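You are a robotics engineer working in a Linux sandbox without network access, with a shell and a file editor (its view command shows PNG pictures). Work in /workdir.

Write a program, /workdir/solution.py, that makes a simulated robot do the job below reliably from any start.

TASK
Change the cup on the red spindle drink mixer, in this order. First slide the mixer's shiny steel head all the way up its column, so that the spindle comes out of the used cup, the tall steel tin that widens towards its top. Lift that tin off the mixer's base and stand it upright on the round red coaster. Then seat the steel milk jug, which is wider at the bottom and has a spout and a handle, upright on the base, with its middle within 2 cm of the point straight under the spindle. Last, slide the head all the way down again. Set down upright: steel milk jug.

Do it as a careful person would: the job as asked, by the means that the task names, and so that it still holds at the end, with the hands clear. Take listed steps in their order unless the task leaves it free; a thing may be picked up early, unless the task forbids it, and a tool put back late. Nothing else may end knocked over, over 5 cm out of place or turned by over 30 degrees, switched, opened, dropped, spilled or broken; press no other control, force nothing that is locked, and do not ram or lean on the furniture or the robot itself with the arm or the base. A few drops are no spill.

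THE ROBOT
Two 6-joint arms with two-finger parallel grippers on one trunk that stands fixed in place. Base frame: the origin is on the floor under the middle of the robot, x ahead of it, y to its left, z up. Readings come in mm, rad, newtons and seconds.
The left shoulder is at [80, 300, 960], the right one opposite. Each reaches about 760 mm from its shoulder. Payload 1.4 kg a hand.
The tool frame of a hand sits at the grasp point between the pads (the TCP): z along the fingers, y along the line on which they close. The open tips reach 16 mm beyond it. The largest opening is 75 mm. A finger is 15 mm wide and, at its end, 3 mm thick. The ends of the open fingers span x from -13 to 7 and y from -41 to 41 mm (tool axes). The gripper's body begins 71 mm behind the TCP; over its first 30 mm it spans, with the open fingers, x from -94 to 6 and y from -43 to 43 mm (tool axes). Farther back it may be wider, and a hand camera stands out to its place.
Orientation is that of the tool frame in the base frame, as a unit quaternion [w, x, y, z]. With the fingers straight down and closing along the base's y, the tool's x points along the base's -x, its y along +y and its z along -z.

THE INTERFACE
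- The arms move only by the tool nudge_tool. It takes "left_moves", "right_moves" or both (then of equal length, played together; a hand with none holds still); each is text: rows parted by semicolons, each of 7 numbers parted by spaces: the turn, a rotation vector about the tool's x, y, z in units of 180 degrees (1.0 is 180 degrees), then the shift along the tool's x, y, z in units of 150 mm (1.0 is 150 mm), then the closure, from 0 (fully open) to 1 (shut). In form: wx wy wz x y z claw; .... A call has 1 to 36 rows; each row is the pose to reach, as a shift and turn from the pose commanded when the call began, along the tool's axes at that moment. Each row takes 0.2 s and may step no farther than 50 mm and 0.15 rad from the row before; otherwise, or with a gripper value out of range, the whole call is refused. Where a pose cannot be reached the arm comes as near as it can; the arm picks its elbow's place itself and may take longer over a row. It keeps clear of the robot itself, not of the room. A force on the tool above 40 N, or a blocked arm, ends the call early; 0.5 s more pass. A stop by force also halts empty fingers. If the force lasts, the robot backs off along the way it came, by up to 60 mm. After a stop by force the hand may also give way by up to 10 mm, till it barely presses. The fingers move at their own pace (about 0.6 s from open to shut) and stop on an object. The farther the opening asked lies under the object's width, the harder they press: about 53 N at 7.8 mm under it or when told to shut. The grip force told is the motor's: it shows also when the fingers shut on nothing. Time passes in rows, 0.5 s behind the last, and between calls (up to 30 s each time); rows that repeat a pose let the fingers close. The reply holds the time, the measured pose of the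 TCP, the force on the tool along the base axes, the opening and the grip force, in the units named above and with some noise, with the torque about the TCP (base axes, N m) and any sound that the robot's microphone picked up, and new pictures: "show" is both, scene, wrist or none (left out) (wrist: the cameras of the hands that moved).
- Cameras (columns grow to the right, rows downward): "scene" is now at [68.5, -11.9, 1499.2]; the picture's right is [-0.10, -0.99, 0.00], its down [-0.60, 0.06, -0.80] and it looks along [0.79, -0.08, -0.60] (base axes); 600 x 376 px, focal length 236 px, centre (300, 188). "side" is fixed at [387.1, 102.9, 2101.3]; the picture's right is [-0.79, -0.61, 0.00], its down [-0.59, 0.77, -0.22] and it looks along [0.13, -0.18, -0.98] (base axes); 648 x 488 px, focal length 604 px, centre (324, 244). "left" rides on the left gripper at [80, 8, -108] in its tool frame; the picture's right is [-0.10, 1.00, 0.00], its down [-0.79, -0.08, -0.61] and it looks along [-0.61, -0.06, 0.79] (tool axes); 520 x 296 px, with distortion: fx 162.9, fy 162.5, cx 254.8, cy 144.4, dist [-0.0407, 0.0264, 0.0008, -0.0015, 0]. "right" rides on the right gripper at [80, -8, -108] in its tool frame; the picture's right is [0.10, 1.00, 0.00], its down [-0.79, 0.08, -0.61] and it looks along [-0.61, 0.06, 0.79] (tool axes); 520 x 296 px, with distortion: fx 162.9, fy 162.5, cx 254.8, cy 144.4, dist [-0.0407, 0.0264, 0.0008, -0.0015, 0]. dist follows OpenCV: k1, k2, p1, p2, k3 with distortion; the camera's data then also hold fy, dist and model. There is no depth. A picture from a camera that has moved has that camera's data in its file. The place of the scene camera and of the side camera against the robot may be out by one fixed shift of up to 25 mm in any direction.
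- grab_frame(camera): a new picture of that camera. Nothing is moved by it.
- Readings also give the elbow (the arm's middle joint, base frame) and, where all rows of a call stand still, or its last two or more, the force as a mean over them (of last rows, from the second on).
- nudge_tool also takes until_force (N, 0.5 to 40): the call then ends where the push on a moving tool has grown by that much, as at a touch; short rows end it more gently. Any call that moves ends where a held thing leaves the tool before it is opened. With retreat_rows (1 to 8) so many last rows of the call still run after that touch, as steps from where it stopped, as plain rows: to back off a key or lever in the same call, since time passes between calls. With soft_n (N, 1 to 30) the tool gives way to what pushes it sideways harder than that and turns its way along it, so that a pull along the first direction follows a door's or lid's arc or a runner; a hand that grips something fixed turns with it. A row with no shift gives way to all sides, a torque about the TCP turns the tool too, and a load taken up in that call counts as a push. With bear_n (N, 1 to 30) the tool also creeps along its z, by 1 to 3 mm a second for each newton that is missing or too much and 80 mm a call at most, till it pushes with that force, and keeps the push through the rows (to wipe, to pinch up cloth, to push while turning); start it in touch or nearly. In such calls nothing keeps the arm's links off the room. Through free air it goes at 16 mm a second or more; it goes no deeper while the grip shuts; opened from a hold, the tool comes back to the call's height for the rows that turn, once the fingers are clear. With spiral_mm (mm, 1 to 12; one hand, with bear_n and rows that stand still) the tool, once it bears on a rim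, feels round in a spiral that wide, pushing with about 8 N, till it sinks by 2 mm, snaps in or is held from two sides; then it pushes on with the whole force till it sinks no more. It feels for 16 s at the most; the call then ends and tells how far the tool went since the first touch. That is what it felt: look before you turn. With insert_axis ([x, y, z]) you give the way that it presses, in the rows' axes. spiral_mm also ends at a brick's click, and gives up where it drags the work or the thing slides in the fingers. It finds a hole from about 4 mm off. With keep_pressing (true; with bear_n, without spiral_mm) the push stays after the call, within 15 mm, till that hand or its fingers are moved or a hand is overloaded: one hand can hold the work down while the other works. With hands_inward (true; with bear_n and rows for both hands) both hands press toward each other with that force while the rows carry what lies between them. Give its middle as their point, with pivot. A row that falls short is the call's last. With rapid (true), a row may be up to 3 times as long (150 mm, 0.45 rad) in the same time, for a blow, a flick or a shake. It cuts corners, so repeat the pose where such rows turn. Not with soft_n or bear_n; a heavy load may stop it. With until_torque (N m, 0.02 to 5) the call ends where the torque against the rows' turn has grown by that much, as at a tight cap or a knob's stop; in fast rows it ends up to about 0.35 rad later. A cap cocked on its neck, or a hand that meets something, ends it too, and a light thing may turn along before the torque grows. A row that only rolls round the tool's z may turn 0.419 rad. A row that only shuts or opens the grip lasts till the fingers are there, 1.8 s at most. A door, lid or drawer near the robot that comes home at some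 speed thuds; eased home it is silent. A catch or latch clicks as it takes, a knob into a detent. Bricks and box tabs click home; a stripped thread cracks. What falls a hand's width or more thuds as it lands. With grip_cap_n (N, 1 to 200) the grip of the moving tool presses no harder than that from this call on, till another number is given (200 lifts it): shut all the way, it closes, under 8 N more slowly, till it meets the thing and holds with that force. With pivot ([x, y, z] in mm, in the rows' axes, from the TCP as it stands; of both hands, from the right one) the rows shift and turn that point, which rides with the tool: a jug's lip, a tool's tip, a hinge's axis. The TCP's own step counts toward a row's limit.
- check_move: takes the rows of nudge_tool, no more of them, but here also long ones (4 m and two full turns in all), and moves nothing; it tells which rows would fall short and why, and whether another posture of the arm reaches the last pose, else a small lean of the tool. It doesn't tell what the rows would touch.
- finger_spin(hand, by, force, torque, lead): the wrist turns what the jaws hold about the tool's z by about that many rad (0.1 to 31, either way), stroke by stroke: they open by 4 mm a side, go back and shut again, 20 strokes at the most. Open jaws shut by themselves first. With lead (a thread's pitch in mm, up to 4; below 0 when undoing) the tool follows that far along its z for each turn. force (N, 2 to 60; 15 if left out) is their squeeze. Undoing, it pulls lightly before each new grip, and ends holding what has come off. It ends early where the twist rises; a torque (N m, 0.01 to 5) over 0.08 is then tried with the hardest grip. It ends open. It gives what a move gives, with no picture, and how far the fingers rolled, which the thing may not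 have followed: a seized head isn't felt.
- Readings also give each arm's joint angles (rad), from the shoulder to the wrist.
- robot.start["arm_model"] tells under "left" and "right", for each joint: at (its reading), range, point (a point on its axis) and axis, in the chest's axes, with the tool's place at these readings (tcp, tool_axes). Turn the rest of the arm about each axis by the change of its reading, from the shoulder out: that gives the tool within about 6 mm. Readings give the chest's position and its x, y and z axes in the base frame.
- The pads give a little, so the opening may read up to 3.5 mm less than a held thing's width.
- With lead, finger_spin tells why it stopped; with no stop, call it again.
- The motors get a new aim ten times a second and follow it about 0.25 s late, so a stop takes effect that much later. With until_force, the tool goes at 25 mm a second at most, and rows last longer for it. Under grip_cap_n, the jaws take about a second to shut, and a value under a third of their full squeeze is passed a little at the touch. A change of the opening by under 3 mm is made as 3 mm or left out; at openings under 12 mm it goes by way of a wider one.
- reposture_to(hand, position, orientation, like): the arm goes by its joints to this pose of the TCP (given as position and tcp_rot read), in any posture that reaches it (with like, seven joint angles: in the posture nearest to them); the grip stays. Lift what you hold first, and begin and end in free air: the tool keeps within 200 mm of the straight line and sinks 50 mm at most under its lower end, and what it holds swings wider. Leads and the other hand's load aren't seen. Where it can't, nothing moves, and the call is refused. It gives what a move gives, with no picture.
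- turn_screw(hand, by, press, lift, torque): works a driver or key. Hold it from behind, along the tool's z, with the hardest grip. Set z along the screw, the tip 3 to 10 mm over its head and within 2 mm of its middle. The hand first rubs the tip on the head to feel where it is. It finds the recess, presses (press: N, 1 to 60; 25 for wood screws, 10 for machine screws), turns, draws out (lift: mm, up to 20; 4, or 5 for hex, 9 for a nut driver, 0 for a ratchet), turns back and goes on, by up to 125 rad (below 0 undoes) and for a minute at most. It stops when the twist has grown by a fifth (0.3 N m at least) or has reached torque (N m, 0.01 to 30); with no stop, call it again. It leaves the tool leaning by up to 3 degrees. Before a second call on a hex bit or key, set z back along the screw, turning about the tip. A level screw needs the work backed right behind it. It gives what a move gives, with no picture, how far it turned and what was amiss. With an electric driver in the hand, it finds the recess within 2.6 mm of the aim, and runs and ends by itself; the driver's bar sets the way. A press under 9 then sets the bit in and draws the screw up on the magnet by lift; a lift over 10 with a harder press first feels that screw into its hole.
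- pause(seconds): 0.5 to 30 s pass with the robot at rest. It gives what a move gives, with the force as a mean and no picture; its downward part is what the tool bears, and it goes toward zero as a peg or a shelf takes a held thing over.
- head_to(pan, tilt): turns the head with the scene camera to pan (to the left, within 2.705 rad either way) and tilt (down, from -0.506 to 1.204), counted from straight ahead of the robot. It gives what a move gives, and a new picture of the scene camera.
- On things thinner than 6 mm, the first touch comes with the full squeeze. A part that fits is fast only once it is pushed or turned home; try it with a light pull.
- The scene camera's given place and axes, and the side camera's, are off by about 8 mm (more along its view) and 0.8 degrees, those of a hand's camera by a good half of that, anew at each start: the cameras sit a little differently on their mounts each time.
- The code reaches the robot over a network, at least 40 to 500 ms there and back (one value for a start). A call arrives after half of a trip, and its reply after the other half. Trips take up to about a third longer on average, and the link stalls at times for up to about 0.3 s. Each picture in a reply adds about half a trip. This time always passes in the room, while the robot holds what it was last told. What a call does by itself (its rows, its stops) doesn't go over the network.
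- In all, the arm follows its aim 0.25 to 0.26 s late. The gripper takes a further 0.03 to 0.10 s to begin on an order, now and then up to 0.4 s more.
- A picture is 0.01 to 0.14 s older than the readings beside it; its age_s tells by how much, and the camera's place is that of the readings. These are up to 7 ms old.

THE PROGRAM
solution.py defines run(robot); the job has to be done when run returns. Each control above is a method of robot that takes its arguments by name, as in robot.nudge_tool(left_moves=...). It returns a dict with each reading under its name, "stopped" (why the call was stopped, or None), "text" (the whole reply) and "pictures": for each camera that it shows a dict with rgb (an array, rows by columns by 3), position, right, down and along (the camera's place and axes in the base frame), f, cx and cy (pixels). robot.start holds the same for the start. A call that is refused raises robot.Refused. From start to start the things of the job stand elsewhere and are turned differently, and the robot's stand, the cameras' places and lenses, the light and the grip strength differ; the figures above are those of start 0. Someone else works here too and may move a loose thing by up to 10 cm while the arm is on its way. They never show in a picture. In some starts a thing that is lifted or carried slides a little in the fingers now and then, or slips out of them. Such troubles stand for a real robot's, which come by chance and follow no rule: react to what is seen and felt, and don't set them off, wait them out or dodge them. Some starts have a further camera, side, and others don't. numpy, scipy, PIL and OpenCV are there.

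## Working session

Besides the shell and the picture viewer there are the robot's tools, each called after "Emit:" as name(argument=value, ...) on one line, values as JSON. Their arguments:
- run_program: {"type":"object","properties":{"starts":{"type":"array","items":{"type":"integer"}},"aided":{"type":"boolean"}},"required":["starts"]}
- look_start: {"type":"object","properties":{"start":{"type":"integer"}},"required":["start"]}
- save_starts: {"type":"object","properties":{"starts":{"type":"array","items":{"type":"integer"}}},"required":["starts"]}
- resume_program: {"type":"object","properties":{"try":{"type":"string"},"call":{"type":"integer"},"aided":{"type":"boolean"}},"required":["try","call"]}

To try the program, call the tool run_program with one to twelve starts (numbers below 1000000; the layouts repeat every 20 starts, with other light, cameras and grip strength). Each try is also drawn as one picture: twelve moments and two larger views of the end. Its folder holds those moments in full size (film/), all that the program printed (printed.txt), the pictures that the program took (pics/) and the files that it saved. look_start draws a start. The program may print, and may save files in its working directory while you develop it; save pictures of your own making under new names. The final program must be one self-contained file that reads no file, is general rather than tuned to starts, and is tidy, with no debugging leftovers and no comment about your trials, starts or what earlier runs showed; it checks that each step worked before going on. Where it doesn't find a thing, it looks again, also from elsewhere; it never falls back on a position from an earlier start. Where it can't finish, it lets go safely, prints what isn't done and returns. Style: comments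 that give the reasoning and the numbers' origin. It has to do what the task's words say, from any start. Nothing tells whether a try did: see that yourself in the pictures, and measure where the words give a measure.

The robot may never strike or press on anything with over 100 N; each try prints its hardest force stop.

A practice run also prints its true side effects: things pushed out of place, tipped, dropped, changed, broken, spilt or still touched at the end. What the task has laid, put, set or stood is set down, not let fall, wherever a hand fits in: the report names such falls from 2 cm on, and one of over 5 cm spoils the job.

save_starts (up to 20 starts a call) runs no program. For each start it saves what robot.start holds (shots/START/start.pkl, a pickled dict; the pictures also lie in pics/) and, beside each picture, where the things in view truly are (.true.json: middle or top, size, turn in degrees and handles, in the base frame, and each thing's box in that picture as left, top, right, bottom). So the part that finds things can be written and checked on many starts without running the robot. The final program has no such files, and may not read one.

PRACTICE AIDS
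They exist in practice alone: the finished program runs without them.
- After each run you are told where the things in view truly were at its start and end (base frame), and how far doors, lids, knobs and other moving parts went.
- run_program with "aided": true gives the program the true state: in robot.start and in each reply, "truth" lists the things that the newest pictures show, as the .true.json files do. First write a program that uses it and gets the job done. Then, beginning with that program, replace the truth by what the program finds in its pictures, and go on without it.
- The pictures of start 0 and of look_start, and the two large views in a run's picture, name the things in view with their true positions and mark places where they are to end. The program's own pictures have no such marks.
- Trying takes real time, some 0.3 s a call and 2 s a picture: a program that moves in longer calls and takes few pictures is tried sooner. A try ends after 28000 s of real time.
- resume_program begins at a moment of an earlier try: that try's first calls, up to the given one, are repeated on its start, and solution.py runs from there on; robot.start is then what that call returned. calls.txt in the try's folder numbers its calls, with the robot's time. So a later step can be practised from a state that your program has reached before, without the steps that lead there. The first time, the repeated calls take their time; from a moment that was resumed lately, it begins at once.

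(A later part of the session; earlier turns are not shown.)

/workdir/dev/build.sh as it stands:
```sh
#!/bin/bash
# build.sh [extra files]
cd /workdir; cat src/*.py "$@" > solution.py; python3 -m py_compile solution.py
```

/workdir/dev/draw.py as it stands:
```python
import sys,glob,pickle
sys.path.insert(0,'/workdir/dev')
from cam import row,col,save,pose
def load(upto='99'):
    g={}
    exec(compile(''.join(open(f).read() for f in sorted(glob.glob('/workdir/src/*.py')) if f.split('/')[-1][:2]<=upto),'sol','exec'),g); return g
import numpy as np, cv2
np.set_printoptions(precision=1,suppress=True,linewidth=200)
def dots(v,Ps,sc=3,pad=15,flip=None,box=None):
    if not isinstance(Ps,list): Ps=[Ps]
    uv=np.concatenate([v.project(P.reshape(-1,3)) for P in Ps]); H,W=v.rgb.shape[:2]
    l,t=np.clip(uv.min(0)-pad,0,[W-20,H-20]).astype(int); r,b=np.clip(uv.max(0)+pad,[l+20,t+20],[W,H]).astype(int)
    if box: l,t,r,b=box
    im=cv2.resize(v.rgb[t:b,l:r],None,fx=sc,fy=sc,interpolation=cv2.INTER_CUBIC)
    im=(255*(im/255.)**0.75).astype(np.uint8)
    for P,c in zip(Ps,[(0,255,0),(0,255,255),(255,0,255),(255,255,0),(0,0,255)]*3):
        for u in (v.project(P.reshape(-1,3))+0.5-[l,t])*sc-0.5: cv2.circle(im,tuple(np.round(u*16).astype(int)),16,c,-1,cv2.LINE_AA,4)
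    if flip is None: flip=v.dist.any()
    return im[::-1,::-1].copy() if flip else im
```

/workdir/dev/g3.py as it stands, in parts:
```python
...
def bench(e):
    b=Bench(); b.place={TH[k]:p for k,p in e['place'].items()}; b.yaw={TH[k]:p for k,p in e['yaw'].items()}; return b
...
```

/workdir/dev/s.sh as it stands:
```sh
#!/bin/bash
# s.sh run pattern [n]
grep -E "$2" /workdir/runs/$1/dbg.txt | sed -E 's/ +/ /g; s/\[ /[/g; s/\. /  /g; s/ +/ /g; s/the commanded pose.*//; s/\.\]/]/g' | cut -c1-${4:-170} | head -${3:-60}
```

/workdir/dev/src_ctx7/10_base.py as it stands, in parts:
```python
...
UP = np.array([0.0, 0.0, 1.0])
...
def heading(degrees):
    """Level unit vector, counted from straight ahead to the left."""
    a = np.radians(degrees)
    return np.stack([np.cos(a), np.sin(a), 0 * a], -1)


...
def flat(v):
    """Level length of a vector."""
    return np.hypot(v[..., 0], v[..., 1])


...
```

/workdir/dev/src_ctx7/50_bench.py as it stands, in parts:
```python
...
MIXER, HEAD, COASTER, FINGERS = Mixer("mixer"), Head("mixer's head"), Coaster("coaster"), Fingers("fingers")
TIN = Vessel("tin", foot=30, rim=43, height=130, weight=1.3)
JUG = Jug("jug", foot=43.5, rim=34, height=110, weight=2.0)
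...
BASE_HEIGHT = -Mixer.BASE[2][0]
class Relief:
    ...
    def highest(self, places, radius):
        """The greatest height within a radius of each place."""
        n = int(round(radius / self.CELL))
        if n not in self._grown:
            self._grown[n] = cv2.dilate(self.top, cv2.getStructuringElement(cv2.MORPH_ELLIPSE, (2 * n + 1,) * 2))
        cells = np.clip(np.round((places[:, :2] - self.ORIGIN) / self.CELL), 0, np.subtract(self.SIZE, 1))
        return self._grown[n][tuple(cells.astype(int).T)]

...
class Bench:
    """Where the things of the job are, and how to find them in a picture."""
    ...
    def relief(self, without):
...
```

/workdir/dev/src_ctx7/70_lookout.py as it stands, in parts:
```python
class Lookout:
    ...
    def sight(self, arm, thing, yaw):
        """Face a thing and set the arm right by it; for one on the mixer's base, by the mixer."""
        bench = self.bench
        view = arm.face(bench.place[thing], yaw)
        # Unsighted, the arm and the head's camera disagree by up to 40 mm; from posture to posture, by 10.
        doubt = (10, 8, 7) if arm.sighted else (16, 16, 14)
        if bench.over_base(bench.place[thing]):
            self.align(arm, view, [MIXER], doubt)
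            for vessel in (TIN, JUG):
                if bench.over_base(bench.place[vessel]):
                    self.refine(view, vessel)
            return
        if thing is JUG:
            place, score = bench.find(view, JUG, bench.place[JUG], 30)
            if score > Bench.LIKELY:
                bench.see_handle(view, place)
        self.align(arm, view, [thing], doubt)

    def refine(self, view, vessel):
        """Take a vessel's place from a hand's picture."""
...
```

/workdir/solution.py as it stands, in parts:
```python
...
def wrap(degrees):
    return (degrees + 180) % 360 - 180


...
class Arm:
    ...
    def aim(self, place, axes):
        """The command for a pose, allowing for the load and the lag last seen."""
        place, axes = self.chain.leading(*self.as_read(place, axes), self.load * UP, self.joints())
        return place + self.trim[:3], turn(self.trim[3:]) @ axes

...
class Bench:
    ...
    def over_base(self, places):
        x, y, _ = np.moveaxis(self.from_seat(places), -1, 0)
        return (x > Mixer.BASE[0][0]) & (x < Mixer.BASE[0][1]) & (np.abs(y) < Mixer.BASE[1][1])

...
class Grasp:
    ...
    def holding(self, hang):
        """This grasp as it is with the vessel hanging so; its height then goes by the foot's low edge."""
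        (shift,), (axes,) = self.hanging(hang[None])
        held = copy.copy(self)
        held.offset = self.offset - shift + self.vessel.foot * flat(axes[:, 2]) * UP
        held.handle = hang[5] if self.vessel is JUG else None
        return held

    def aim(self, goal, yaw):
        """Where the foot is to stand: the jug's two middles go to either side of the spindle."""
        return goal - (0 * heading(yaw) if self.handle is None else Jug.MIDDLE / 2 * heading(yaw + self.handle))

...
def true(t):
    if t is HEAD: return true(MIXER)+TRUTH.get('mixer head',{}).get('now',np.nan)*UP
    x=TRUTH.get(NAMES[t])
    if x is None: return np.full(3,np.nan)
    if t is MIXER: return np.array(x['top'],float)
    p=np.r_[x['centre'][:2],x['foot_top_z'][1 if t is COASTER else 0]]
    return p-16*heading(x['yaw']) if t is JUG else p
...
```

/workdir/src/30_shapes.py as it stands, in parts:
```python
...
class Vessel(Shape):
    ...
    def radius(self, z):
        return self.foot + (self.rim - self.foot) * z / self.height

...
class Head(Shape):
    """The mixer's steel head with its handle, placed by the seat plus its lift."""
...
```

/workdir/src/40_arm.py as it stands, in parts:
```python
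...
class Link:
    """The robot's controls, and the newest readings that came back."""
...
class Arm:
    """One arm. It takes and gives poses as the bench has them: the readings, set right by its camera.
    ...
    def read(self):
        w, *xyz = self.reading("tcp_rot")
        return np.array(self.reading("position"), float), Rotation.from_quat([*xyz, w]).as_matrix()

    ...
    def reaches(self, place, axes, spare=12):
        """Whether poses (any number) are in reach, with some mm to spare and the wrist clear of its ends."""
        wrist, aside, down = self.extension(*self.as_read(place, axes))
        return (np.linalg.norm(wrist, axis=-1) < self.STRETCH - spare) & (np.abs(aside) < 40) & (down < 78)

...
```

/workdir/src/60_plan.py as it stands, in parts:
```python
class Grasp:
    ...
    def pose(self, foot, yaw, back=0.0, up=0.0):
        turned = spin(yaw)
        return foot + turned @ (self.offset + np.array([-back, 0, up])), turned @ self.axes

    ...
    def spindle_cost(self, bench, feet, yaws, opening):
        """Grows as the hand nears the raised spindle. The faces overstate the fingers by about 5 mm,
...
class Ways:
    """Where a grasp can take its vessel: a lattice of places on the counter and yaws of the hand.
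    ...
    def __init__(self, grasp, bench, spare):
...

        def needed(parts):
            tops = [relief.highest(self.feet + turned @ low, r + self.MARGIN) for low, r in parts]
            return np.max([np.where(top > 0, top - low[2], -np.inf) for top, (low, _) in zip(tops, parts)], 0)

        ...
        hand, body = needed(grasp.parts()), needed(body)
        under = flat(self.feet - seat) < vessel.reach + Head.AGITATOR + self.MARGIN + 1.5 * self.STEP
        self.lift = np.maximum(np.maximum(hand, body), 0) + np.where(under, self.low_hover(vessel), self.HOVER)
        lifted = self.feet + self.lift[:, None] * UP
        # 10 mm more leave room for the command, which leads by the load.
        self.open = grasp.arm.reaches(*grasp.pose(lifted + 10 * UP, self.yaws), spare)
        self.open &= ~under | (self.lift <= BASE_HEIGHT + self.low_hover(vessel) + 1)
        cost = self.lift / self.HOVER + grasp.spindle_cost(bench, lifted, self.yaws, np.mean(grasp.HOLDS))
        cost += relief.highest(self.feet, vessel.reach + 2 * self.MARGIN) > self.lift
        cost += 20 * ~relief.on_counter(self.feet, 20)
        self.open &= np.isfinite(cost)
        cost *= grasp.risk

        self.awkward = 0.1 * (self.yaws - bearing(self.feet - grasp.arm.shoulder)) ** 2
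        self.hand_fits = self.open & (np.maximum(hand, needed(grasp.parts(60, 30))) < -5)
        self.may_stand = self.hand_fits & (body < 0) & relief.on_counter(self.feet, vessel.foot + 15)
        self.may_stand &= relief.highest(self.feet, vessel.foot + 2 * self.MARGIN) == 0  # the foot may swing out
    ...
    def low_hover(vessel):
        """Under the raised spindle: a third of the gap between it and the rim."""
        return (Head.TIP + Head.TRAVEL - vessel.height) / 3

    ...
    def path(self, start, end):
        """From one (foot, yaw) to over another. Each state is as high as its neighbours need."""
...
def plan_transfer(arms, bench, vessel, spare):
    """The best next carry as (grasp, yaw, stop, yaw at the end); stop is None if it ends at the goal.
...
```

```bash
cd /workdir; cat src/40_arm.py
```

```text
class Trouble(Exception):
    """A step did not work; the text says what was seen or felt."""


class Link:
    """The robot's controls, and the newest readings that came back."""

    def __init__(self, robot):
        self.robot = robot
        self.readings = dict(robot.start)

    def call(self, control, **arguments):
        try:
            reply = getattr(self.robot, control)(**arguments)
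        except self.robot.Refused as refusal:
            raise Trouble(f"{control} was refused: {refusal}") from None
        self.readings.update(reply)
        return reply

    def picture(self, camera):
        return self.robot.grab_frame(camera=camera)["pictures"][camera]


class Chain:
    """Kinematics of one arm, in the poses that its readings give."""

    JOINTS = [0, 1, 3, 4, 5, 6]  # the third reading belongs to no joint
    STIFFNESS = np.array([80, 80, 80, 10, 10, 10]) * 1000.0  # N mm/rad, from lag against load

    def __init__(self, model, chest):
        self.rest = np.array(model["at"])[self.JOINTS]
        self.low, self.high = np.array(model["range"])[self.JOINTS].T
        self.points = np.array(model["point"])[self.JOINTS] + chest
        self.axes = unit(np.array(model["axis"])[self.JOINTS])
        self.tcp = np.array(model["tcp"]) + chest
        self.tool = Rotation.from_matrix(np.array(model["tool_axes"]).T).as_matrix()

    def forward(self, q):
        """Place and axes of the tool, and the Jacobian (shift above turn)."""
        rot, shift, points, axes = np.eye(3), np.zeros(3), [], []
        for point, axis, joint in zip(self.points, self.axes, turn(self.axes * (q - self.rest)[:, None])):
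            points.append(rot @ point + shift)
            axes.append(rot @ axis)
            shift = shift + rot @ (point - joint @ point)
            rot = rot @ joint
        tcp = rot @ self.tcp + shift
        return tcp, rot @ self.tool, np.vstack([np.cross(axes, tcp - points).T, np.transpose(axes)])

    def inverse(self, place, axes, q):
        """Joint angles near q for a pose, and by how many mm they miss it."""
        weights = np.array([1, 1, 1, 200, 200, 200])  # a turn counts as at a lever of 200 mm
        for _ in range(40):
            tcp, tool, jacobian = self.forward(q)
            miss = np.r_[place - tcp, turn_between(tool, axes)] * weights
            if np.linalg.norm(miss) < 0.1:
                break
            jacobian = jacobian * weights[:, None]
            step = np.linalg.solve(jacobian.T @ jacobian + 100 * np.eye(6), jacobian.T @ miss)
            q = np.clip(q + step * min(1, 0.3 / (np.abs(step).max() + 1e-9)), self.low, self.high)
        return q, float(np.linalg.norm(miss))

    def leading(self, place, axes, force, q):
        """The command under which the soft joints rest at this pose and give this force."""
        if not np.any(force):
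            return place, axes
        q, _ = self.inverse(place, axes, q)
        tcp, tool, jacobian = self.forward(q)
        ahead, turned, _ = self.forward(q + jacobian[:3].T @ force / self.STIFFNESS)
        return place + ahead - tcp, turned @ tool.T @ axes


class Arm:
    """One arm. It takes and gives poses as the bench has them: the readings, set right by its camera.

    The readings are out by up to 6 degrees, taken as a bend at the wrist,
    and by a shift. Both change with the posture, so each look renews them.
    """

    WRIST = np.array([-44.0, 0.0, -240.0])  # the wrist's pitch joint in tool axes
    STRETCH = 516.0  # upper arm and forearm
    WIDEST = 75.0
    CRUISE = 1110.0  # at this height the fingers pass 40 mm over the tin on the base

    def __init__(self, link, name):
        self.link, self.name = link, name
        self.side = 1 if name == "left" else -1
        self.chain = Chain(link.readings["arm_model"][name], np.array(link.readings["chest position"]))
        self.shoulder = self.chain.points[0]
        self.parking = np.array([300.0, 380 * self.side, self.CRUISE])
        self.bend, self.shift, self.mounts = np.zeros(3), np.zeros(3), []
        self.sighted = False
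        self.command = self.read()
        self.trim = np.zeros(6)
        self.claw = 0.0
        self.load = 0.0

    def reading(self, what):
        return self.link.readings[f"{self.name}_{what}"]

    def joints(self):
        return np.array(self.reading("joint angles"))[Chain.JOINTS]

    def read(self):
        w, *xyz = self.reading("tcp_rot")
        return np.array(self.reading("position"), float), Rotation.from_quat([*xyz, w]).as_matrix()

    def swing(self, wrist):
        """The arm's own axes: the base's, turned with the shoulder."""
        return spin(bearing(wrist - self.shoulder))

    def bent(self, place, axes, sign):
        wrist = place + axes @ self.WRIST
        axes = turn(sign * self.swing(wrist) @ self.bend) @ axes
        return wrist - axes @ self.WRIST, axes

    def pose(self):
        place, axes = self.bent(*self.read(), 1)
        return place - self.shift, axes

    def as_read(self, place, axes):
        return self.bent(place + self.shift, axes, -1)

    def extension(self, place, axes):
        """For poses as read: from the shoulder's joint to the wrist's, and the wrist's turn aside and down (degrees).

        The lengths and the forearm's crank of 14 degrees are those of the arm model.
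        """
        knuckle = place + axes @ np.array([-44.0, 0.0, -166.0]) - self.shoulder
        across = unit(np.cross(UP, knuckle))
        aside = (axes[..., 2] * across).sum(-1, keepdims=True)
        link = unit(axes[..., 2] - aside * across)
        wrist = knuckle - 74 * link - 20 * np.cross(across, UP) - 41 * UP
        down = np.arctan2((np.cross(wrist, link) * across).sum(-1), (wrist * link).sum(-1))
        down -= np.arccos(np.minimum(np.linalg.norm(wrist, axis=-1) / self.STRETCH, 1))
        return wrist, np.degrees(np.arcsin(aside[..., 0])), np.degrees(down) - 14

    def reaches(self, place, axes, spare=12):
        """Whether poses (any number) are in reach, with some mm to spare and the wrist clear of its ends."""
        wrist, aside, down = self.extension(*self.as_read(place, axes))
        return (np.linalg.norm(wrist, axis=-1) < self.STRETCH - spare) & (np.abs(aside) < 40) & (down < 78)

    def play(self, commands):
        """One call through these commanded poses."""
        place, axes = self.command
        rows = []
        for p, a in commands:
            # A row out of reach would end the call and leave the commanded pose unknown.
            wrist = self.extension(p, a)[0]
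            p = p - max(np.linalg.norm(wrist) - self.STRETCH + 3, 0) * unit(wrist)
            rows.append(np.r_[axes.T @ turn_between(axes, a) / np.pi, axes.T @ (p - place) / 150, self.claw])
        text = ";".join(" ".join(f"{v:.5f}" for v in row) for row in rows)
        reply = self.link.call("nudge_tool", **{f"{self.name}_moves": text})
        self.command = p, a
        if reply["stopped"] or "out of reach" in reply["text"]:
            self.command, self.trim = self.read(), np.zeros(6)
            raise Trouble(f"the {self.name} arm was stopped: {reply['stopped'] or 'out of reach'}")

    def aim(self, place, axes):
        """The command for a pose, allowing for the load and the lag last seen."""
        place, axes = self.chain.leading(*self.as_read(place, axes), self.load * UP, self.joints())
        return place + self.trim[:3], turn(self.trim[3:]) @ axes

    def glide(self, commands, speed):
        """Straight on from command to command at a speed in mm/s, then a row at rest."""
        rows, (p0, a0) = [], self.command
        for p1, a1 in commands:
            w = turn_between(a0, a1)
            # A row takes 0.2 s; turns go at 1 rad for each 300 mm.
            n = int(max(np.linalg.norm(p1 - p0), 300 * np.linalg.norm(w)) / (0.2 * speed)) + 1
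            rows += [(p0 + f * (p1 - p0), turn(f * w) @ a0) for f in np.arange(1, n + 1) / n]
            p0, a0 = p1, a1
        rows.append((p0, a0))
        for k in range(0, len(rows), 36):
            self.play(rows[k:k + 36])

    def move(self, *poses, speed=160, within=None):
        """Go through poses; with within (mm), take up the joints' lag at the last."""
        self.glide([self.aim(*pose) for pose in poses], speed)
        if within is None:
            return
        for tries_left in range(4, -1, -1):
            place, axes = self.pose()
            miss = np.r_[poses[-1][0] - place, turn_between(axes, poses[-1][1])]
            off = np.linalg.norm(miss[:3])
            # Friction leaves the hand up to 25 mm off; what a few trims don't mend is an obstacle.
            if off > within + (8, 12, 16, 24, 32)[tries_left]:
                raise Trouble(f"the {self.name} hand is held up {off:.0f} mm from its aim")
            if not tries_left or (off < within and np.linalg.norm(miss[3:]) < 0.02):
                return
            limit = np.array([25, 25, 25, 0.1, 0.1, 0.1])
            self.trim = np.clip(self.trim + miss, -limit, limit)
            self.glide([self.aim(*poses[-1])], 60)

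    def travel(self, *poses, **options):
        """A long move; the lag of the last one says nothing about it."""
        self.trim = np.zeros(6)
        self.move(*poses, **options)

    def park(self):
        """Beside the trunk, out of the head's view."""
        self.spread(self.WIDEST)
        self.travel((self.parking, attitude(20 * self.side, 55)))

    def face(self, place, yaw):
        """A look at a place from before and above, as near as shows the mixer's whole base."""
        # Where the wrist can't turn so far aside, the look is taken more along the arm.
        for back, yaw in grid(range(170, 330, 10), np.linspace(yaw, bearing(place - self.shoulder), 5)):
            pose = (place - back * heading(yaw)) * (1, 1, 0) + self.CRUISE * UP, attitude(yaw, 50)
            if self.reaches(*pose):
                break
        self.spread(self.WIDEST)
        self.travel(pose)
        return self.look()

    def relax(self):
        """Command the pose that the hand has, so that it presses on nothing."""
        self.load, self.trim = 0.0, np.zeros(6)
        self.glide([self.read()], 100)

    def spread(self, opening):
        """The fingers go to this opening with the next move."""
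        self.claw = max(1 - opening / self.WIDEST, 0)

    def grip(self, opening):
        """Open or shut at rest; gives the opening that results."""
        self.spread(opening)
        try:
            self.play([self.command] * 4)
        except Trouble:
            # A thing that settles between the pads can be taken for one that has left them.
            self.play([self.command] * 4)
        return self.reading("opening")

    def look(self, holding=None):
        """A picture from the hand. The room's plumb and level edges in it tell the hand's bend.

        Holding gives points round a held thing, in tool axes, whose edges must not count in that.
        """
        view = View(self.link.picture(self.name))
        place, axes = self.read()
        if self.claw == 0:
            # The camera sits up to 15 mm from its given place; the fingers in its picture tell where.
            mount, score = search(lambda x, blur: FINGERS.fit(view, place - x @ axes.T, axes, blur),
                                  grid(span(12, 2), span(10, 2), span(16, 2)), (1, 1, 1), blur=1, starts=3)
            if score > 0.4:  # they score about 0.7
                self.mounts.append(mount)
        if self.mounts:
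            view.eye = view.eye + axes @ np.median(self.mounts, 0)
        # The hand hides part of its own picture: two wedge fingers and the body behind them.
        gap = self.reading("opening") / 2
        parts = [grid((-94, 8), (-55, 55), (-130, -60))]
        for side in (-1, 1):
            parts.append(np.vstack([grid((-13, 7), (side * gap, side * (gap + 3)), (16,)),
                                    grid((-88, 7), (side * gap, side * (gap + 28)), (-60,))]))
        view = view.without(*[place + part @ axes.T for part in parts])
        room = view if holding is None else view.without(place + holding @ axes.T)
        wrist = place + axes @ self.WRIST
        swing = self.swing(wrist)
        found = room.room_turn(-(self.bend + np.radians(grid(*[span(6, 2)] * 3))) @ swing.T)
        if found is not None and np.linalg.norm(found) < np.radians(12):
            self.bend = -swing.T @ found
        bend = turn(swing @ self.bend)
        view.eye, view.axes = wrist + bend @ (view.eye - wrist) - self.shift, view.axes @ bend.T
        return view

    def correct(self, view, shift):
        """Things showed this far from where the bench has them: that is the arm's own error."""
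        self.shift, self.sighted = self.shift + shift, True
        view.eye = view.eye - shift

    def hulls(self):
        """Points round the shut hand, its camera's stalk, the wrist and the forearm."""
        place, axes = self.pose()
        cube, body = grid(*[(-45, 45)] * 3), grid((-94, 10), (-45, 45), (-71, -130))
        fingers = np.vstack([grid((-13, 7), (-8, 8), (16,)), body])
        stalk = grid((0, 100), 8 * self.side + np.array([-12, 12]), (-100, -130))
        wrist = np.vstack([body, self.WRIST + cube])
        forearm = np.vstack([place + axes @ self.WRIST + cube, self.reading("elbow") + cube])
        return [place + part @ axes.T for part in (fingers, stalk, wrist)] + [forearm]
```

```bash
cd /workdir; grep -n "class \|^    [A-Z_, ]* = " src/30_shapes.py | cut -c1-170; cat dev/t2.py; for r in 023_start103 023_start118; do dev/s.sh $r 'SURVEY|MOVED.*(tin|jug|coaster)|TROUBLE|PLAN' 12 230; done
```

```text
3:class Shape:
70:class Vessel(Shape):
101:class Jug(Vessel):
104:    HANDLE = np.array([(37, 0, 97), (56, 0, 96), (71, 0, 84), (75, 0, 72), (67, 0, 47), (57, 0, 38), (43, 0, 29)])
105:    STRAP, SPOUT, SPOUT_ARC = 10.0, 10.0, 48.0
106:    MIDDLE = 16.0  # from the body's axis to the middle of the whole, handle included
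129:class Coaster(Shape):
133:    RADIUS, THICK = 50.0, 5.0
134:    RED_RADII = 38.5, 47.5
141:class Mixer(Shape):
145:    BASE = (-70, 138), (-79, 79), (-20, 0)
146:    COLUMN = (80, 132), (-32, 32), (-8, 237)
147:    ROUND = 8.5
148:    FRONT = 3
170:class Head(Shape):
173:    PROFILE = [(22, 240), (44, 262), (44, 342), (20, 365)]  # radius and height
174:    BAR = np.array([-70.0, 0.0, 300.0])
175:    BAR_HALF = 30
176:    TIP, AGITATOR = 46.0, 13.0  # the spindle's end: its height and its radius
177:    TRAVEL = 120.0
187:class Fingers(Shape):
190:    BACK = np.array([(7, 39.9, 14), (7, 42.6, -5), (7, 49.2, -25), (7, 59.3, -48)])
191:    TOP = np.array([(-6.8, 37.5, 12), (-15.3, 37.5, 2), (-27.3, 37.5, -15), (-37.7, 37.5, -32)])
from draw import *
import json,time
g=load('60'); globals().update({k:v for k,v in g.items() if not k.startswith('__')})
for n in map(int,sys.argv[1:]) if sys.argv[1:] else range(20):
    S=pickle.load(open(f'shots/{n}/start.pkl','rb'))
    T={}
    for f in glob.glob(f'shots/{n}/pics/*.true.json'):
        J=json.load(open(f)); J=J if isinstance(J,list) else J.get('things',J)
        for t in J: T[t['name']]=t
    class R: start=S
    link=Link(R); arms=Arm(link,'left'),Arm(link,'right')
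    b=Bench(); ft=lambda n:np.r_[T[n]['centre'][:2],T[n]['foot_top_z'][0]]
    b.place={MIXER:ft('mixing tin'),TIN:ft('mixing tin'),JUG:ft('steel milk jug')-[16,0,0],COASTER:ft('cork coaster')+[0,0,5]}; b.edge=b.place[MIXER][0]-200
    out=f"{n} M{b.place[MIXER][:2]} J{b.place[JUG][:2]} C{b.place[COASTER][:2]}"
    for v,goal in ((TIN,COASTER),(JUG,MIXER)):
        for k in range(3):
            t=time.time()
            try: gr,yaw,pl,y2=plan_transfer(arms,b,v,6)
            except Trouble as e: out+=f' | {e}'; b.place[v]=b.place[goal]; break
            hang=np.r_[np.zeros(5),b.yaw[v]-yaw]; w=Ways(gr.holding(hang),b,6)
            end=pl if pl is not None else b.place[goal]
            P=np.array([p for p,_ in w.path((b.place[v],yaw),(end,y2))])
            out+=f" | {v.name} {gr.arm.name[0]}{int(np.sign(round(gr.offset[1]))):+d} p{gr.pitch} {yaw:.0f}>{y2:.0f} {'' if pl is None else pl[:2]} n{len(P)} h{P[:,2].max()-900:.0f} {time.time()-t:.0f}s"
            b.place[v]=end; b.yaw[v]=hang[5]+y2
            if pl is None: break
    print(out,flush=True)
 9.1 5 SURVEY frame [-13.1 0.9 0 ] yaw 0.5 lift 0 tin [661.5 -241.5] e[4.6 -2.4] jug [563 47.5] e[-1.9 2.6] coaster [520 257] e[-1.9 4.1] jugyaw -6
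 74.2 25 SURVEY frame [-13.1 0.9 0 ] yaw 0.5 lift 120 tin [657.5 -238.5] e[0.6 0.6] jug [563 47.5] e[-1.9 2.6] coaster [520 257] e[-1.9 4.1] jugyaw -6
 83.0 29 PLAN tin right -1 25 10.0 [521.9 -119.1 900 ] 20.0 spare 6
 90.1 31 PLAN tin right 1 25 10.0 [536.9 -104.1 900 ] 20.0 spare 6
 98.8 34 !! MOVED mixing tin [31 -33 0] yaw -1.0 tilt 0 L [-345.8 622.7 136.4] R [-52.1 35.2 88.8]
 98.8 35 !! TROUBLE in align the right hand's camera doesn't show the tin where it stood
105.4 38 SURVEY frame [-13.1 0.9 0 ] yaw 0.5 lift 120 tin [692.5 -274.5] e[4.6 -2.4] jug [563 47.5] e[-1.9 2.6] coaster [520 257] e[-1.9 4.1] jugyaw -6
105.4 38 !! TROUBLE in plan no arm has a clear way for the tin
118.1 39 SURVEY frame [-13.1 0.9 0 ] yaw 0.5 lift 120 tin [692.5 -274.5] e[4.6 -2.4] jug [563 47.5] e[-1.9 2.6] coaster [520 257] e[-1.9 4.1] jugyaw -6
118.1 39 !! TROUBLE in plan no arm has a clear way for the tin
131.1 40 SURVEY frame [-13.1 0.9 0 ] yaw 0.5 lift 120 tin [692.5 -274.5] e[4.6 -2.4] jug [563 47.5] e[-1.9 2.6] coaster [520 257] e[-1.9 4.1] jugyaw 12
131.1 40 !! TROUBLE in plan no arm has a clear way for the tin
 9.2 5 SURVEY frame [6.3 11.1 0 ] yaw 0.5 lift 0 tin [731.5 -231 ] e[5.2 -2.1] jug [613 -3] e[-1.3 -0.1] coaster [688 179] e[0.7 -0.1] jugyaw 6
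 86.0 27 SURVEY frame [6.3 11.1 0 ] yaw 0.5 lift 120 tin [726 -228] e[-0.3 0.9] jug [613 -3] e[-1.3 -0.1] coaster [688 179] e[0.7 -0.1] jugyaw 6
 97.5 31 PLAN tin right 1 25 10.0 [576.3 116.1 900 ] 40.0 spare 6
106.7 33 PLAN tin right -1 25 0.0 [576.3 116.1 900 ] 30.0 spare 6
116.4 36 !! MOVED mixing tin [26 15 0] yaw 0.0 tilt 0 L [-421.9 609.5 127.9] R [-48.9 -39.1 102.1]
117.5 38 !! TROUBLE in align the right hand's camera doesn't show the tin where it stood
124.3 41 SURVEY frame [6.3 11.1 0 ] yaw 0.5 lift 120 tin [754 -215] e[1.7 -1.1] jug [613 -3] e[-1.3 -0.1] coaster [688 179] e[0.7 -0.1] jugyaw 6
124.3 41 !! TROUBLE in plan no arm has a clear way for the tin
137.2 42 SURVEY frame [6.3 11.1 0 ] yaw 0.5 lift 120 tin [754 -215] e[1.7 -1.1] jug [613 -3] e[-1.3 -0.1] coaster [688 179] e[0.7 -0.1] jugyaw 0
137.2 42 !! TROUBLE in plan no arm has a clear way for the tin
149.4 43 SURVEY frame [6.3 11.1 0 ] yaw 0.5 lift 120 tin [754 -215] e[1.7 -1.1] jug [613 -3] e[-1.3 -0.1] coaster [688 179] e[0.7 -0.1] jugyaw 0
149.4 43 !! TROUBLE in plan no arm has a clear way for the tin
```

```bash
cd /workdir; for d in runs/01[5-9]_* runs/02*; do grep -h -E '!! MOVED (mixing tin|steel milk jug|cork coaster)' $d/dbg.txt 2>/dev/null | awk -v d=$d '{print d, $0}' ; done | python3 -c "
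import sys,re,numpy as np
for l in sys.stdin:
    v=[np.array(x.split(),float) for x in re.findall(r'\[([^\]]*)\]',l)]
    if len(v)>=3 and np.hypot(*v[0][:2])>15 and abs(v[0][2])<2 : print(l.strip()[5:170])
" | head -40; cat dev/log.py | head -60
```

```text
015_start40 189.4 108 !! MOVED steel milk jug [ 20. -48.   0.] yaw -6.0 tilt 0 L [-257.5  310.6  153.8] R [-44.3 -32.4 126.3]
015_start40 189.4 109 !! MOVED steel milk jug [  9. -21.   0.] yaw -6.0 tilt 0 L [-576.  -21. -955.] R [-576.  -21. -955.]
015_start57 139.0  80 !! MOVED mixing tin [-10. -19.   0.] yaw 6.0 tilt 0 L [-318.4  568.6  124.5] R [-50.3 123.8  43.7]
016_start65  97.3  35 !! MOVED mixing tin [-14. -27.   0.] yaw 0.0 tilt 0 L [-373.6  569.6  117.6] R [-52.4 -46.6 112.4]
016_start69 194.4  82 !! MOVED mixing tin [46. 27.  0.] yaw 39.0 tilt 0 L [-24.5  43.2 134.3] R [-246.4 -507.9  155.5]
017_start40 421.3 221 !! MOVED mixing tin [-8. 26.  0.] yaw -67.0 tilt 0 L [-251.1  570.6  144. ] R [-96.2  33.2 141.9]
017_start40 422.6 222 !! MOVED mixing tin [-17.  62.   0.] yaw -66.0 tilt 0 L [-243.1  544.6  144. ] R [-87.7   6.8 167.8]
017_start60  94.7  28 !! MOVED mixing tin [ 33. -29.   0.] yaw -1.0 tilt 0 L [-368.6  519.5  124.2] R [-51.7 -46.4 124.6]
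017_start68 155.4  74 !! MOVED mixing tin [ 1. 26.  0.] yaw -29.0 tilt 0 L [-255.2  569.6  145.1] R [-26.7  35.6 117.4]
017_start68 155.4  75 !! MOVED mixing tin [ 0. 28.  0.] yaw -29.0 tilt 0 L [-556.  163. -965.] R [-556.  163. -965.]
017_start69 211.0 102 !! MOVED mixing tin [ 7. 50.  0.] yaw -28.0 tilt 0 L [-249.1  677.5  144.4] R [-54.8  30.1 139.1]
017_start71 196.6  98 !! MOVED mixing tin [15. 12.  0.] yaw 19.0 tilt 0 L [-334.5  651.1  122.8] R [-24.7  21.7 170.3]
017_start71 203.3 101 !! MOVED mixing tin [-27.   0.   0.] yaw 12.0 tilt 0 L [-353.5  627.1  122.9] R [-85.6   8.4 170.9]
017_start71 213.5 106 !! MOVED mixing tin [-26.   1.   0.] yaw 9.0 tilt 0 L [-330.5  621.1  122.9] R [-82.   11.5 173.4]
017_start71 231.9 116 !! MOVED mixing tin [-17.  -2.   0.] yaw 16.0 tilt 0 L [-306.5  635.1  122.8] R [-79.   -0.8 171. ]
017_start71 251.2 126 !! MOVED mixing tin [-16.  -2.   0.] yaw 19.0 tilt 0 L [-271.6  643.1  122.7] R [-75.5  -8.4 157.1]
017_start71 269.5 136 !! MOVED mixing tin [-23.  -1.   0.] yaw 14.0 tilt 0 L [-259.7  639.1  122.5] R [-84.5   5.4 160.9]
017_start71 278.9 141 !! MOVED mixing tin [-23.  -2.   0.] yaw 15.0 tilt 0 L [-235.7  639.1  122.4] R [-82.6  -2.7 160.3]
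017_start71 288.7 146 !! MOVED mixing tin [-18.   2.  -1.] yaw 1.0 tilt 2 L [-215.8  629.1  122.3] R [-85.5   9.  157.6]
017_start71 298.0 151 !! MOVED mixing tin [-25.   8.   0.] yaw -6.0 tilt 0 L [-203.8  620.1  122.3] R [-80.4  14.3 168.6]
018_start72 231.0  82 !! MOVED steel milk jug [78. 24.  0.] yaw -5.0 tilt 0 L [-278.6  417.4  161.5] R [-48.2 -31.2 133.7]
018_start77  99.4  35 !! MOVED mixing tin [ -8. -29.   0.] yaw 0.0 tilt 0 L [-328.1  552.8  118.2] R [-37.  -48.6 100.4]
018_start79 103.5  34 !! MOVED mixing tin [-19. -23.   0.] yaw -1.0 tilt 0 L [-355.3  565.4  128.1] R [-37.2 -48.2  86.7]
018_start81 335.3 121 !! MOVED steel milk jug [ 31. -68.   0.] yaw 0.0 tilt 0 L [-245.9  319.8  153.6] R [-24.4 -41.  113.5]
019_start85 111.8  34 !! MOVED mixing tin [ 3. 35.  0.] yaw 1.0 tilt 0 L [-371.3  562.   124.1] R [-49.3 -43.4 109.3]
019_start89 231.2  87 !! MOVED mixing tin [ 20. -53.   0.] yaw 38.0 tilt 0 L [-18.6  44.  134.2] R [-220.  -514.8  155.9]
019_start89 231.2  88 !! MOVED mixing tin [ 11. -28.   0.] yaw 38.0 tilt 0 L [-543.  -84. -965.] R [-543.  -84. -965.]
020_start100 133.3  37 !! MOVED mixing tin [-14.  27.   0.] yaw 0.0 tilt 0 L [-361.7  532.5  129.6] R [-48.9 -44.9 114.4]
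021_start101 200.2 125 !! MOVED steel milk jug [15. 11.  0.] yaw 1.0 tilt 0 L [-246.4  335.2  137. ] R [ 5.1 11.8 40.1]
021_start103 129.3  71 !! MOVED steel milk jug [33. 65.  0.] yaw 2.0 tilt 0 L [-301.   338.4  153.5] R [-60.9 -14.9  76.8]
021_start93 143.3  68 !! MOVED steel milk jug [-55.  16.   0.] yaw 8.0 tilt 0 L [-356.9  427.4  154.4] R [-47.1   2.   62.1]
023_start103  98.8  34 !! MOVED mixing tin [ 31. -33.   0.] yaw -1.0 tilt 0 L [-345.8  622.7  136.4] R [-52.1  35.2  88.8]
023_start118 116.4  36 !! MOVED mixing tin [26. 15.  0.] yaw 0.0 tilt 0 L [-421.9  609.5  127.9] R [-48.9 -39.1 102.1]


import pickle, functools, traceback, time as _time
np.set_printoptions(precision=1,suppress=True,linewidth=200)
LOG=[]; TRUTH={}; EV=[]; _F=open('dbg.txt','w'); _J=[]
NAMES={TIN:'mixing tin',JUG:'steel milk jug',COASTER:'cork coaster',MIXER:'drink mixer base'}
def say(*a):
    t=LOG[-1].get('time_s',0) if LOG else 0
    print('%5.1f %3d'%(t,len(LOG)),*a,file=_F,flush=True)
def true(t):
    if t is HEAD: return true(MIXER)+TRUTH.get('mixer head',{}).get('now',np.nan)*UP
    x=TRUTH.get(NAMES[t])
    if x is None: return np.full(3,np.nan)
    if t is MIXER: return np.array(x['top'],float)
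    p=np.r_[x['centre'][:2],x['foot_top_z'][1 if t is COASTER else 0]]
    return p-16*heading(x['yaw']) if t is JUG else p
def tv(v):
    x=TRUTH.get(NAMES[v]); return f"T{true(v)} tilt {x['tilt']} yaw {x['yaw']}" if x else ''
_call=Link.call
def _note(r):
    for t in r.get('truth') or []:
        if t['name'] in TRUTH and t['name'] in ('mixing tin','steel milk jug','cork coaster','drink mixer'):
            d=np.subtract(t['centre'],TRUTH[t['name']]['centre'])
            if np.linalg.norm(d)>6 and not any((r.get(h+'_opening',99)<32 or r.get(h+'_gripper_force',0)>20) and np.linalg.norm(np.subtract(r[h+'_position'],t['centre']))<110 for h in ('left','right')):
                say('!! MOVED',t['name'],d,'yaw',t.get('yaw'),'tilt',t.get('tilt'),'L',np.subtract(r.get('left_position',[0]*3),t['centre'])+d,'R',np.subtract(r.get('right_position',[0]*3),t['centre'])+d)
        TRUTH[t['name']]=t
def call(self,control,**a):
    r=_call(self,control,**a); LOG.append(dict(r,control=control)); _note(r)
    heard=[l for l in r['text'].split('\n') if 'heard' in l]
    if r['stopped'] or heard or control=='reposture_to': say('!! call',control,r['stopped'],heard)
    return r
def pic(self,c):
    r=self.robot.grab_frame(camera=c); LOG.append({**self.readings,**r,'control':'grab'}); _note(r); return r['pictures'][c]
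Link.call=call; Link.picture=pic
def after(cls,name,fn):
    old=getattr(cls,name)
    def new(self,*a,**k):
        try: r=old(self,*a,**k)
        except Trouble as e:
            if not hasattr(e,'told'): say('!! TROUBLE in',name,e); e.told=1
            raise
        fn(self,r,*a,**k); return r
    setattr(cls,name,new)
def keep(kind,view,**k):
    EV.append(dict(k,kind=kind,i=len(LOG),T=dict(TRUTH),v={**view.__dict__,'_fields':{}},place={t.name:p for t,p in _J[0].bench.place.items()},yaw={t.name:p for t,p in _J[0].bench.yaw.items()}))
after(Job,'__init__',lambda s,r,robot:(_J.append(s),_note(robot.start)))
def _survey(s,r):
    b=s.bench; m=b.place[MIXER]-true(MIXER)
    say('SURVEY frame',m,'yaw %.1f'%b.yaw[MIXER],'lift',b.head_lift(),*[f"{t.name} {b.place[t][:2]} e{(b.place[t]-true(t)-m)[:2]}" for t in (TIN,JUG,COASTER)],'jugyaw %.0f'%b.yaw[JUG])
after(Lookout,'survey',_survey)
def _disp(s,r,view,things,doubt):
    say('  disp',[t.name for t in things],r[0],'%.2f'%r[1]); keep('disp',view,things=[t.name for t in things],doubt=doubt,r=r)
after(Bench,'displacement',_disp)
def _find(s,r,view,thing,around=None,radius=0):
    if r[0] is not None and radius not in (12,4):
        known=s.place.get(thing)
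        if radius in (30,45) or (known is not None and flat(r[0]-known)>15 and r[1]>0.2) or known is None:
            say('  find',thing.name,radius,r[0],'%.2f'%r[1],'err',r[0]-true(thing)-s.place[MIXER]+true(MIXER),tv(thing))
    if radius==45: keep('refine',view,thing=thing.name,r=r)
after(Bench,'find',_find)
```

```bash
cd /workdir; cp -r src dev/src_ctx8; python3 - <<'E'
p='src/60_plan.py'; s=open(p).read()
old=s[s.index("        def needed(parts):"):s.index("        cost += relief.highest(self.feet, vessel.reach + 2")]
new='''        def needed(parts, margin=self.MARGIN):
            tops = [relief.highest(self.feet + turned @ low, r + margin) for low, r in parts]
            return np.max([np.where(top > 0, top - low[2], -np.inf) for top, (low, _) in zip(tops, parts)], 0)

        parts = [(z * UP, max(vessel.radius(z), vessel.radius(z + 45))) for z in (0, 45, 90)]
        if grasp.handle is not None:
            parts.append((63 * heading(grasp.handle) + 30 * UP, 12))
        hand, body = needed(grasp.parts()), needed(parts)
        under = flat(self.feet - seat) < vessel.reach + Head.AGITATOR + self.MARGIN + 1.5 * self.STEP
        # Under the spindle nothing can be lifted over. So that a vessel which stands close
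        # to the column can be drawn away from it, the margin gives way there, at a cost.
        cost = np.zeros(len(states))
        for margin in (6, -6, -18):
            tight = under & (body > BASE_HEIGHT)
            body, cost = np.where(tight, needed(parts, margin), body), cost + 20 * tight
        self.lift = np.maximum(np.maximum(hand, body), 0) + np.where(under, self.low_hover(vessel), self.HOVER)
        lifted = self.feet + self.lift[:, None] * UP
        # 10 mm more leave room for the command, which leads by the load.
        self.open = grasp.arm.reaches(*grasp.pose(lifted + 10 * UP, self.yaws), spare)
        self.open &= ~under | (self.lift <= BASE_HEIGHT + self.low_hover(vessel) + 1)
        cost += self.lift / self.HOVER + grasp.spindle_cost(bench, lifted, self.yaws, np.mean(grasp.HOLDS))
'''
s=s.replace(old,new); open(p,'w').write(s)
E
cat > dev/t7.py <<'E'
from draw import *
import time
g=load('60'); globals().update({k:v for k,v in g.items() if not k.startswith('__')})
S=pickle.load(open(f'shots/0/start.pkl','rb'))
class R: start=S
link=Link(R); arms=Arm(link,'left'),Arm(link,'right')
M=np.array([float(sys.argv[1]),float(sys.argv[2]),920.])
b=Bench(); b.place={MIXER:M,JUG:np.array([M[0]-107,30,900.]),COASTER:np.array([M[0]-100,252,905.])}; b.edge=M[0]-195
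for off in ((38,0),(35,-30),(35,30),(40,-48),(40,48),(20,-45),(20,45),(0,-48),(0,48),(-35,-45),(-35,45),(-38,0)):
    b.place[TIN]=M+[*off,0]; t=time.time()
    for spare in (6,-6,-18):
        r=plan_transfer(arms,b,TIN,spare)
        if r is not None: break
    if r is None: print(M[:2],off,'NONE',flush=True); continue
    gr,y1,pl,y2=r
    w=Ways(gr,b,spare-12); P=w.path((b.place[TIN],y1),(pl if pl is not None else b.place[COASTER],y2))
    print(M[:2],off,'spare',spare,gr.arm.name,int(np.sign(gr.offset[1])),gr.pitch,y1,y2,'sp%.0f'%gr.spindle_cost(b,b.place[TIN][None],np.array([y1]),28)[0],' '.join('%.0f,%.0f'%tuple((p-M)[:2]) for p,y in P[:8]),'h%.0f'%(max(p[2] for p,_ in P)-900),'%.0fs'%(time.time()-t),flush=True)
E
(python3 dev/t7.py 720 -230 > /tmp/a.txt; python3 dev/t7.py 720 -140 >> /tmp/a.txt) & (python3 dev/t7.py 670 -240 > /tmp/b.txt;  python3 dev/t7.py 620 -290 >> /tmp/b.txt); wait; cat /tmp/a.txt /tmp/b.txt
```

```text
[ 720. -230.] (38, 0) spare -6 right -1 17 0.0 10.0 sp14 38,0 30,0 15,0 0,0 -15,0 -30,15 -45,30 -60,45 h40 8s
[ 720. -230.] (35, -30) spare 6 right -1 20 -10.0 10.0 sp0 35,-30 15,-30 0,-30 -15,-15 -30,0 -45,15 -60,30 -75,45 h40 4s
[ 720. -230.] (35, 30) spare 6 right 1 17 20.0 20.0 sp0 35,30 15,30 0,45 -15,60 -15,75 -30,90 -45,105 -60,120 h40 4s
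[ 720. -230.] (40, -48) spare -6 right -1 20 -10.0 10.0 sp0 40,-48 30,-45 15,-45 0,-45 -15,-30 -15,-15 -30,0 -45,15 h40 8s
[ 720. -230.] (40, 48) spare -6 right 1 17 20.0 20.0 sp0 40,48 30,45 15,45 0,60 -15,75 -30,90 -45,105 -60,120 h40 8s
[ 720. -230.] (20, -45) spare 6 right -1 20 0.0 20.0 sp0 20,-45 0,-45 -15,-30 -15,-15 -30,0 -45,15 -60,30 -75,45 h40 4s
[ 720. -230.] (20, 45) spare 6 right 1 20 20.0 20.0 sp0 20,45 0,45 -15,60 -15,75 -30,90 -45,105 -60,120 -75,135 h40 4s
[ 720. -230.] (0, -48) spare 6 right -1 25 0.0 20.0 sp0 0,-48 -15,-30 -30,-15 -30,0 -45,15 -60,30 -75,45 -90,60 h40 4s
[ 720. -230.] (0, 48) spare 6 right 1 25 20.0 20.0 sp0 0,48 -15,45 -30,60 -45,60 -60,75 -75,90 -90,105 -105,120 h40 4s
[ 720. -230.] (-35, -45) spare 6 right -1 35 -20.0 20.0 sp0 -35,-45 -45,-30 -60,-15 -75,0 -90,15 -105,30 -120,45 -135,60 h40 4s
[ 720. -230.] (-35, 45) spare 6 right -1 25 0.0 20.0 sp0 -35,45 -45,60 -60,75 -75,90 -90,105 -105,120 -120,120 -135,120 h40 4s
[ 720. -230.] (-38, 0) spare 6 right -1 35 0.0 20.0 sp0 -38,0 -45,15 -60,30 -75,45 -90,60 -105,75 -120,90 -120,105 h40 4s
[ 720. -140.] (38, 0) NONE
[ 720. -140.] (35, -30) NONE
[ 720. -140.] (35, 30) NONE
[ 720. -140.] (40, -48) NONE
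[ 720. -140.] (40, 48) NONE
[ 720. -140.] (20, -45) NONE
[ 720. -140.] (20, 45) NONE
[ 720. -140.] (0, -48) NONE
[ 720. -140.] (0, 48) NONE
[ 720. -140.] (-35, -45) NONE
[ 720. -140.] (-35, 45) NONE
[ 720. -140.] (-38, 0) NONE
[ 670. -240.] (38, 0) spare 6 right -1 25 -10.0 20.0 sp41 38,0 30,0 15,0 0,0 -15,0 -30,15 -45,30 -60,45 h40 5s
[ 670. -240.] (35, -30) spare 6 right -1 25 0.0 20.0 sp0 35,-30 15,-30 0,-30 -15,-15 -30,0 -45,15 -60,30 -75,45 h40 4s
[ 670. -240.] (35, 30) spare 6 right 1 25 10.0 20.0 sp0 35,30 15,30 0,45 -15,60 -30,75 -45,75 -60,75 -75,90 h40 4s
[ 670. -240.] (40, -48) spare 6 right -1 25 0.0 20.0 sp0 40,-48 30,-45 15,-45 0,-45 -15,-30 -15,-15 -30,0 -45,15 h40 4s
[ 670. -240.] (40, 48) spare 6 right 1 25 10.0 20.0 sp0 40,48 30,45 15,45 0,60 -15,75 -30,90 -45,105 -60,120 h40 4s
[ 670. -240.] (20, -45) spare 6 right -1 35 -10.0 20.0 sp0 20,-45 0,-45 -15,-30 -15,-15 -30,0 -45,15 -60,30 -75,45 h40 4s
[ 670. -240.] (20, 45) spare 6 right 1 25 10.0 20.0 sp0 20,45 0,45 -15,45 -30,45 -45,60 -60,75 -75,90 -90,105 h40 4s
[ 670. -240.] (0, -48) spare 6 right -1 35 0.0 20.0 sp0 0,-48 -15,-30 -30,-15 -30,0 -45,15 -60,30 -75,45 -90,60 h40 4s
[ 670. -240.] (0, 48) spare 6 right 1 35 20.0 20.0 sp0 0,48 -15,45 -30,60 -45,60 -60,75 -75,90 -90,105 -105,120 h40 4s
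[ 670. -240.] (-35, -45) spare 6 right -1 35 0.0 20.0 sp0 -35,-45 -45,-30 -60,-15 -75,0 -90,15 -105,30 -120,45 -135,60 h40 4s
[ 670. -240.] (-35, 45) spare 6 right -1 35 0.0 20.0 sp0 -35,45 -45,60 -60,75 -75,90 -90,105 -105,120 -120,120 -135,135 h40 4s
[ 670. -240.] (-38, 0) spare 6 right -1 45 0.0 20.0 sp0 -38,0 -45,15 -60,30 -75,45 -90,60 -105,75 -120,90 -120,105 h40 4s
[ 620. -290.] (38, 0) spare 6 right -1 25 -10.0 20.0 sp41 38,0 30,0 15,0 0,0 -15,0 -30,15 -45,30 -60,45 h40 4s
[ 620. -290.] (35, -30) spare 6 right -1 35 10.0 20.0 sp0 35,-30 15,-30 0,-30 -15,-15 -30,0 -45,15 -60,30 -75,45 h40 4s
[ 620. -290.] (35, 30) spare 6 right 1 35 -10.0 20.0 sp0 35,30 15,30 0,45 -15,60 -15,75 -30,90 -45,105 -60,120 h40 4s
[ 620. -290.] (40, -48) spare 6 right -1 25 0.0 20.0 sp0 40,-48 30,-45 15,-45 0,-45 -15,-30 -15,-15 -30,0 -45,15 h40 4s
[ 620. -290.] (40, 48) spare 6 right 1 25 10.0 20.0 sp0 40,48 30,45 15,45 0,60 -15,75 -30,90 -45,105 -60,120 h40 4s
[ 620. -290.] (20, -45) spare 6 right -1 35 0.0 20.0 sp0 20,-45 0,-45 -15,-30 -15,-15 -30,0 -45,15 -60,30 -75,45 h40 4s
[ 620. -290.] (20, 45) spare 6 right 1 35 0.0 20.0 sp0 20,45 0,45 -15,60 -15,75 -30,90 -45,105 -60,120 -75,135 h40 4s
[ 620. -290.] (0, -48) spare 6 right -1 35 0.0 20.0 sp0 0,-48 -15,-30 -30,-15 -30,0 -45,15 -60,30 -75,45 -90,60 h40 4s
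[ 620. -290.] (0, 48) spare 6 right 1 35 10.0 20.0 sp0 0,48 -15,60 -30,75 -30,90 -45,105 -60,120 -75,135 -90,135 h40 4s
[ 620. -290.] (-35, -45) spare 6 right -1 45 0.0 20.0 sp0 -35,-45 -45,-30 -60,-15 -75,0 -90,15 -105,30 -120,45 -135,60 h40 5s
[ 620. -290.] (-35, 45) spare 6 right -1 45 -10.0 20.0 sp0 -35,45 -45,60 -60,75 -75,90 -90,105 -105,120 -105,135 -105,150 h40 5s
[ 620. -290.] (-38, 0) spare 6 right -1 45 0.0 20.0 sp0 -38,0 -45,15 -60,30 -75,45 -90,60 -105,75 -120,90 -120,105 h40 4s
```

```bash
cd /workdir; python3 - <<'E'
p='src/70_lookout.py'; s=open(p).read()
old='''                if bench.over_base(bench.place[vessel]):
                    self.refine(view, vessel)
'''
new='''                before = bench.place[vessel]
                if bench.over_base(before):
                    self.refine(view, vessel)
                    # Pictures that differ by little show the same place, and their mean is nearer to it.
                    if flat(bench.place[vessel] - before) < 25:
                        bench.place[vessel] = (bench.place[vessel] + before) / 2
'''
assert old in s
open(p,'w').write(s.replace(old,new))
E
cat > dev/t8.py <<'E'
# planner under random moves of the tin (on the base, at a stop) and of the jug
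from draw import *
import json,time
g=load('60'); globals().update({k:v for k,v in g.items() if not k.startswith('__')})
rng=np.random.default_rng(int(sys.argv[1]))
def plan(arms,b,v):
    for spare in (6,-6,-18):
        r=plan_transfer(arms,b,v,spare)
        if r is not None: return r,spare
    return None,None
def moved(b,v):
    while True:
        p=b.place[v]+rng.uniform(30,100)*heading(rng.uniform(0,360)); x,y,_=p-b.place[MIXER]
        if b.over_base(b.place[v]):
            if -42<x<38 and abs(y)<50: return p
            continue
        if p[0]<b.edge+5+v.foot or (x>-70-45 and abs(y)<80+45): continue
        if all(flat(p-b.place[o])>95 for o in (TIN,JUG,COASTER) if o is not v): return p
for n in rng.permutation(20):
    S=pickle.load(open(f'shots/{n}/start.pkl','rb')); T={}
    for f in glob.glob(f'shots/{n}/pics/*.true.json'):
        J=json.load(open(f)); J=J if isinstance(J,list) else J.get('things',J)
        for t in J: T[t['name']]=t
    class R: start=S
    link=Link(R); arms=Arm(link,'left'),Arm(link,'right')
    b=Bench(); ft=lambda n:np.r_[T[n]['centre'][:2],T[n]['foot_top_z'][0]]
    b.place={MIXER:ft('mixing tin'),TIN:ft('mixing tin'),JUG:ft('steel milk jug')-[16,0,0],COASTER:ft('cork coaster')+[0,0,5]}; b.edge=b.place[MIXER][0]-195
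    out=f"{n} M{b.place[MIXER][:2]} J{b.place[JUG][:2]} C{b.place[COASTER][:2]}"
    for v,goal in ((TIN,COASTER),(JUG,MIXER)):
        for k in range(6):
            if k<(2 if v is TIN else 1):
                b.place[v]=moved(b,v); out+=f" MOVE{b.place[v][:2].round()}"
            r,spare=plan(arms,b,v)
            if r is None: out+=f' | {v.name} NONE'; b.place[v]=b.place[goal]; break
            gr,yaw,pl,y2=r
            hang=np.r_[np.zeros(5),wrap(b.yaw[v]-yaw)]; w=Ways(gr.holding(hang),b,spare-12)
            end=pl if pl is not None else w.grasp.aim(b.place[goal],y2)
            try: P=np.array([p for p,_ in w.path((b.place[v],yaw),(end,y2))])
            except Trouble as e: out+=f' | {v.name} NONE {e}'; b.place[v]=b.place[goal]; break
            out+=f" | {v.name} {gr.arm.name[0]}{int(np.sign(round(gr.offset[1]))):+d} s{spare} p{gr.pitch} {yaw:.0f}>{y2:.0f} {'' if pl is None else pl[:2].round()} h{P[:,2].max()-900:.0f}"
            b.place[v]=end; b.yaw[v]=hang[5]+y2
            if pl is None: break
    print(out,flush=True)
E
(for s in 1 2 3 4 5; do python3 dev/t8.py $s; done > /tmp/t8.txt 2>&1 &) ; dev/build.sh; grep -c . solution.py; grep -n "truth\|dbg" solution.py
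```

```text
1438
```

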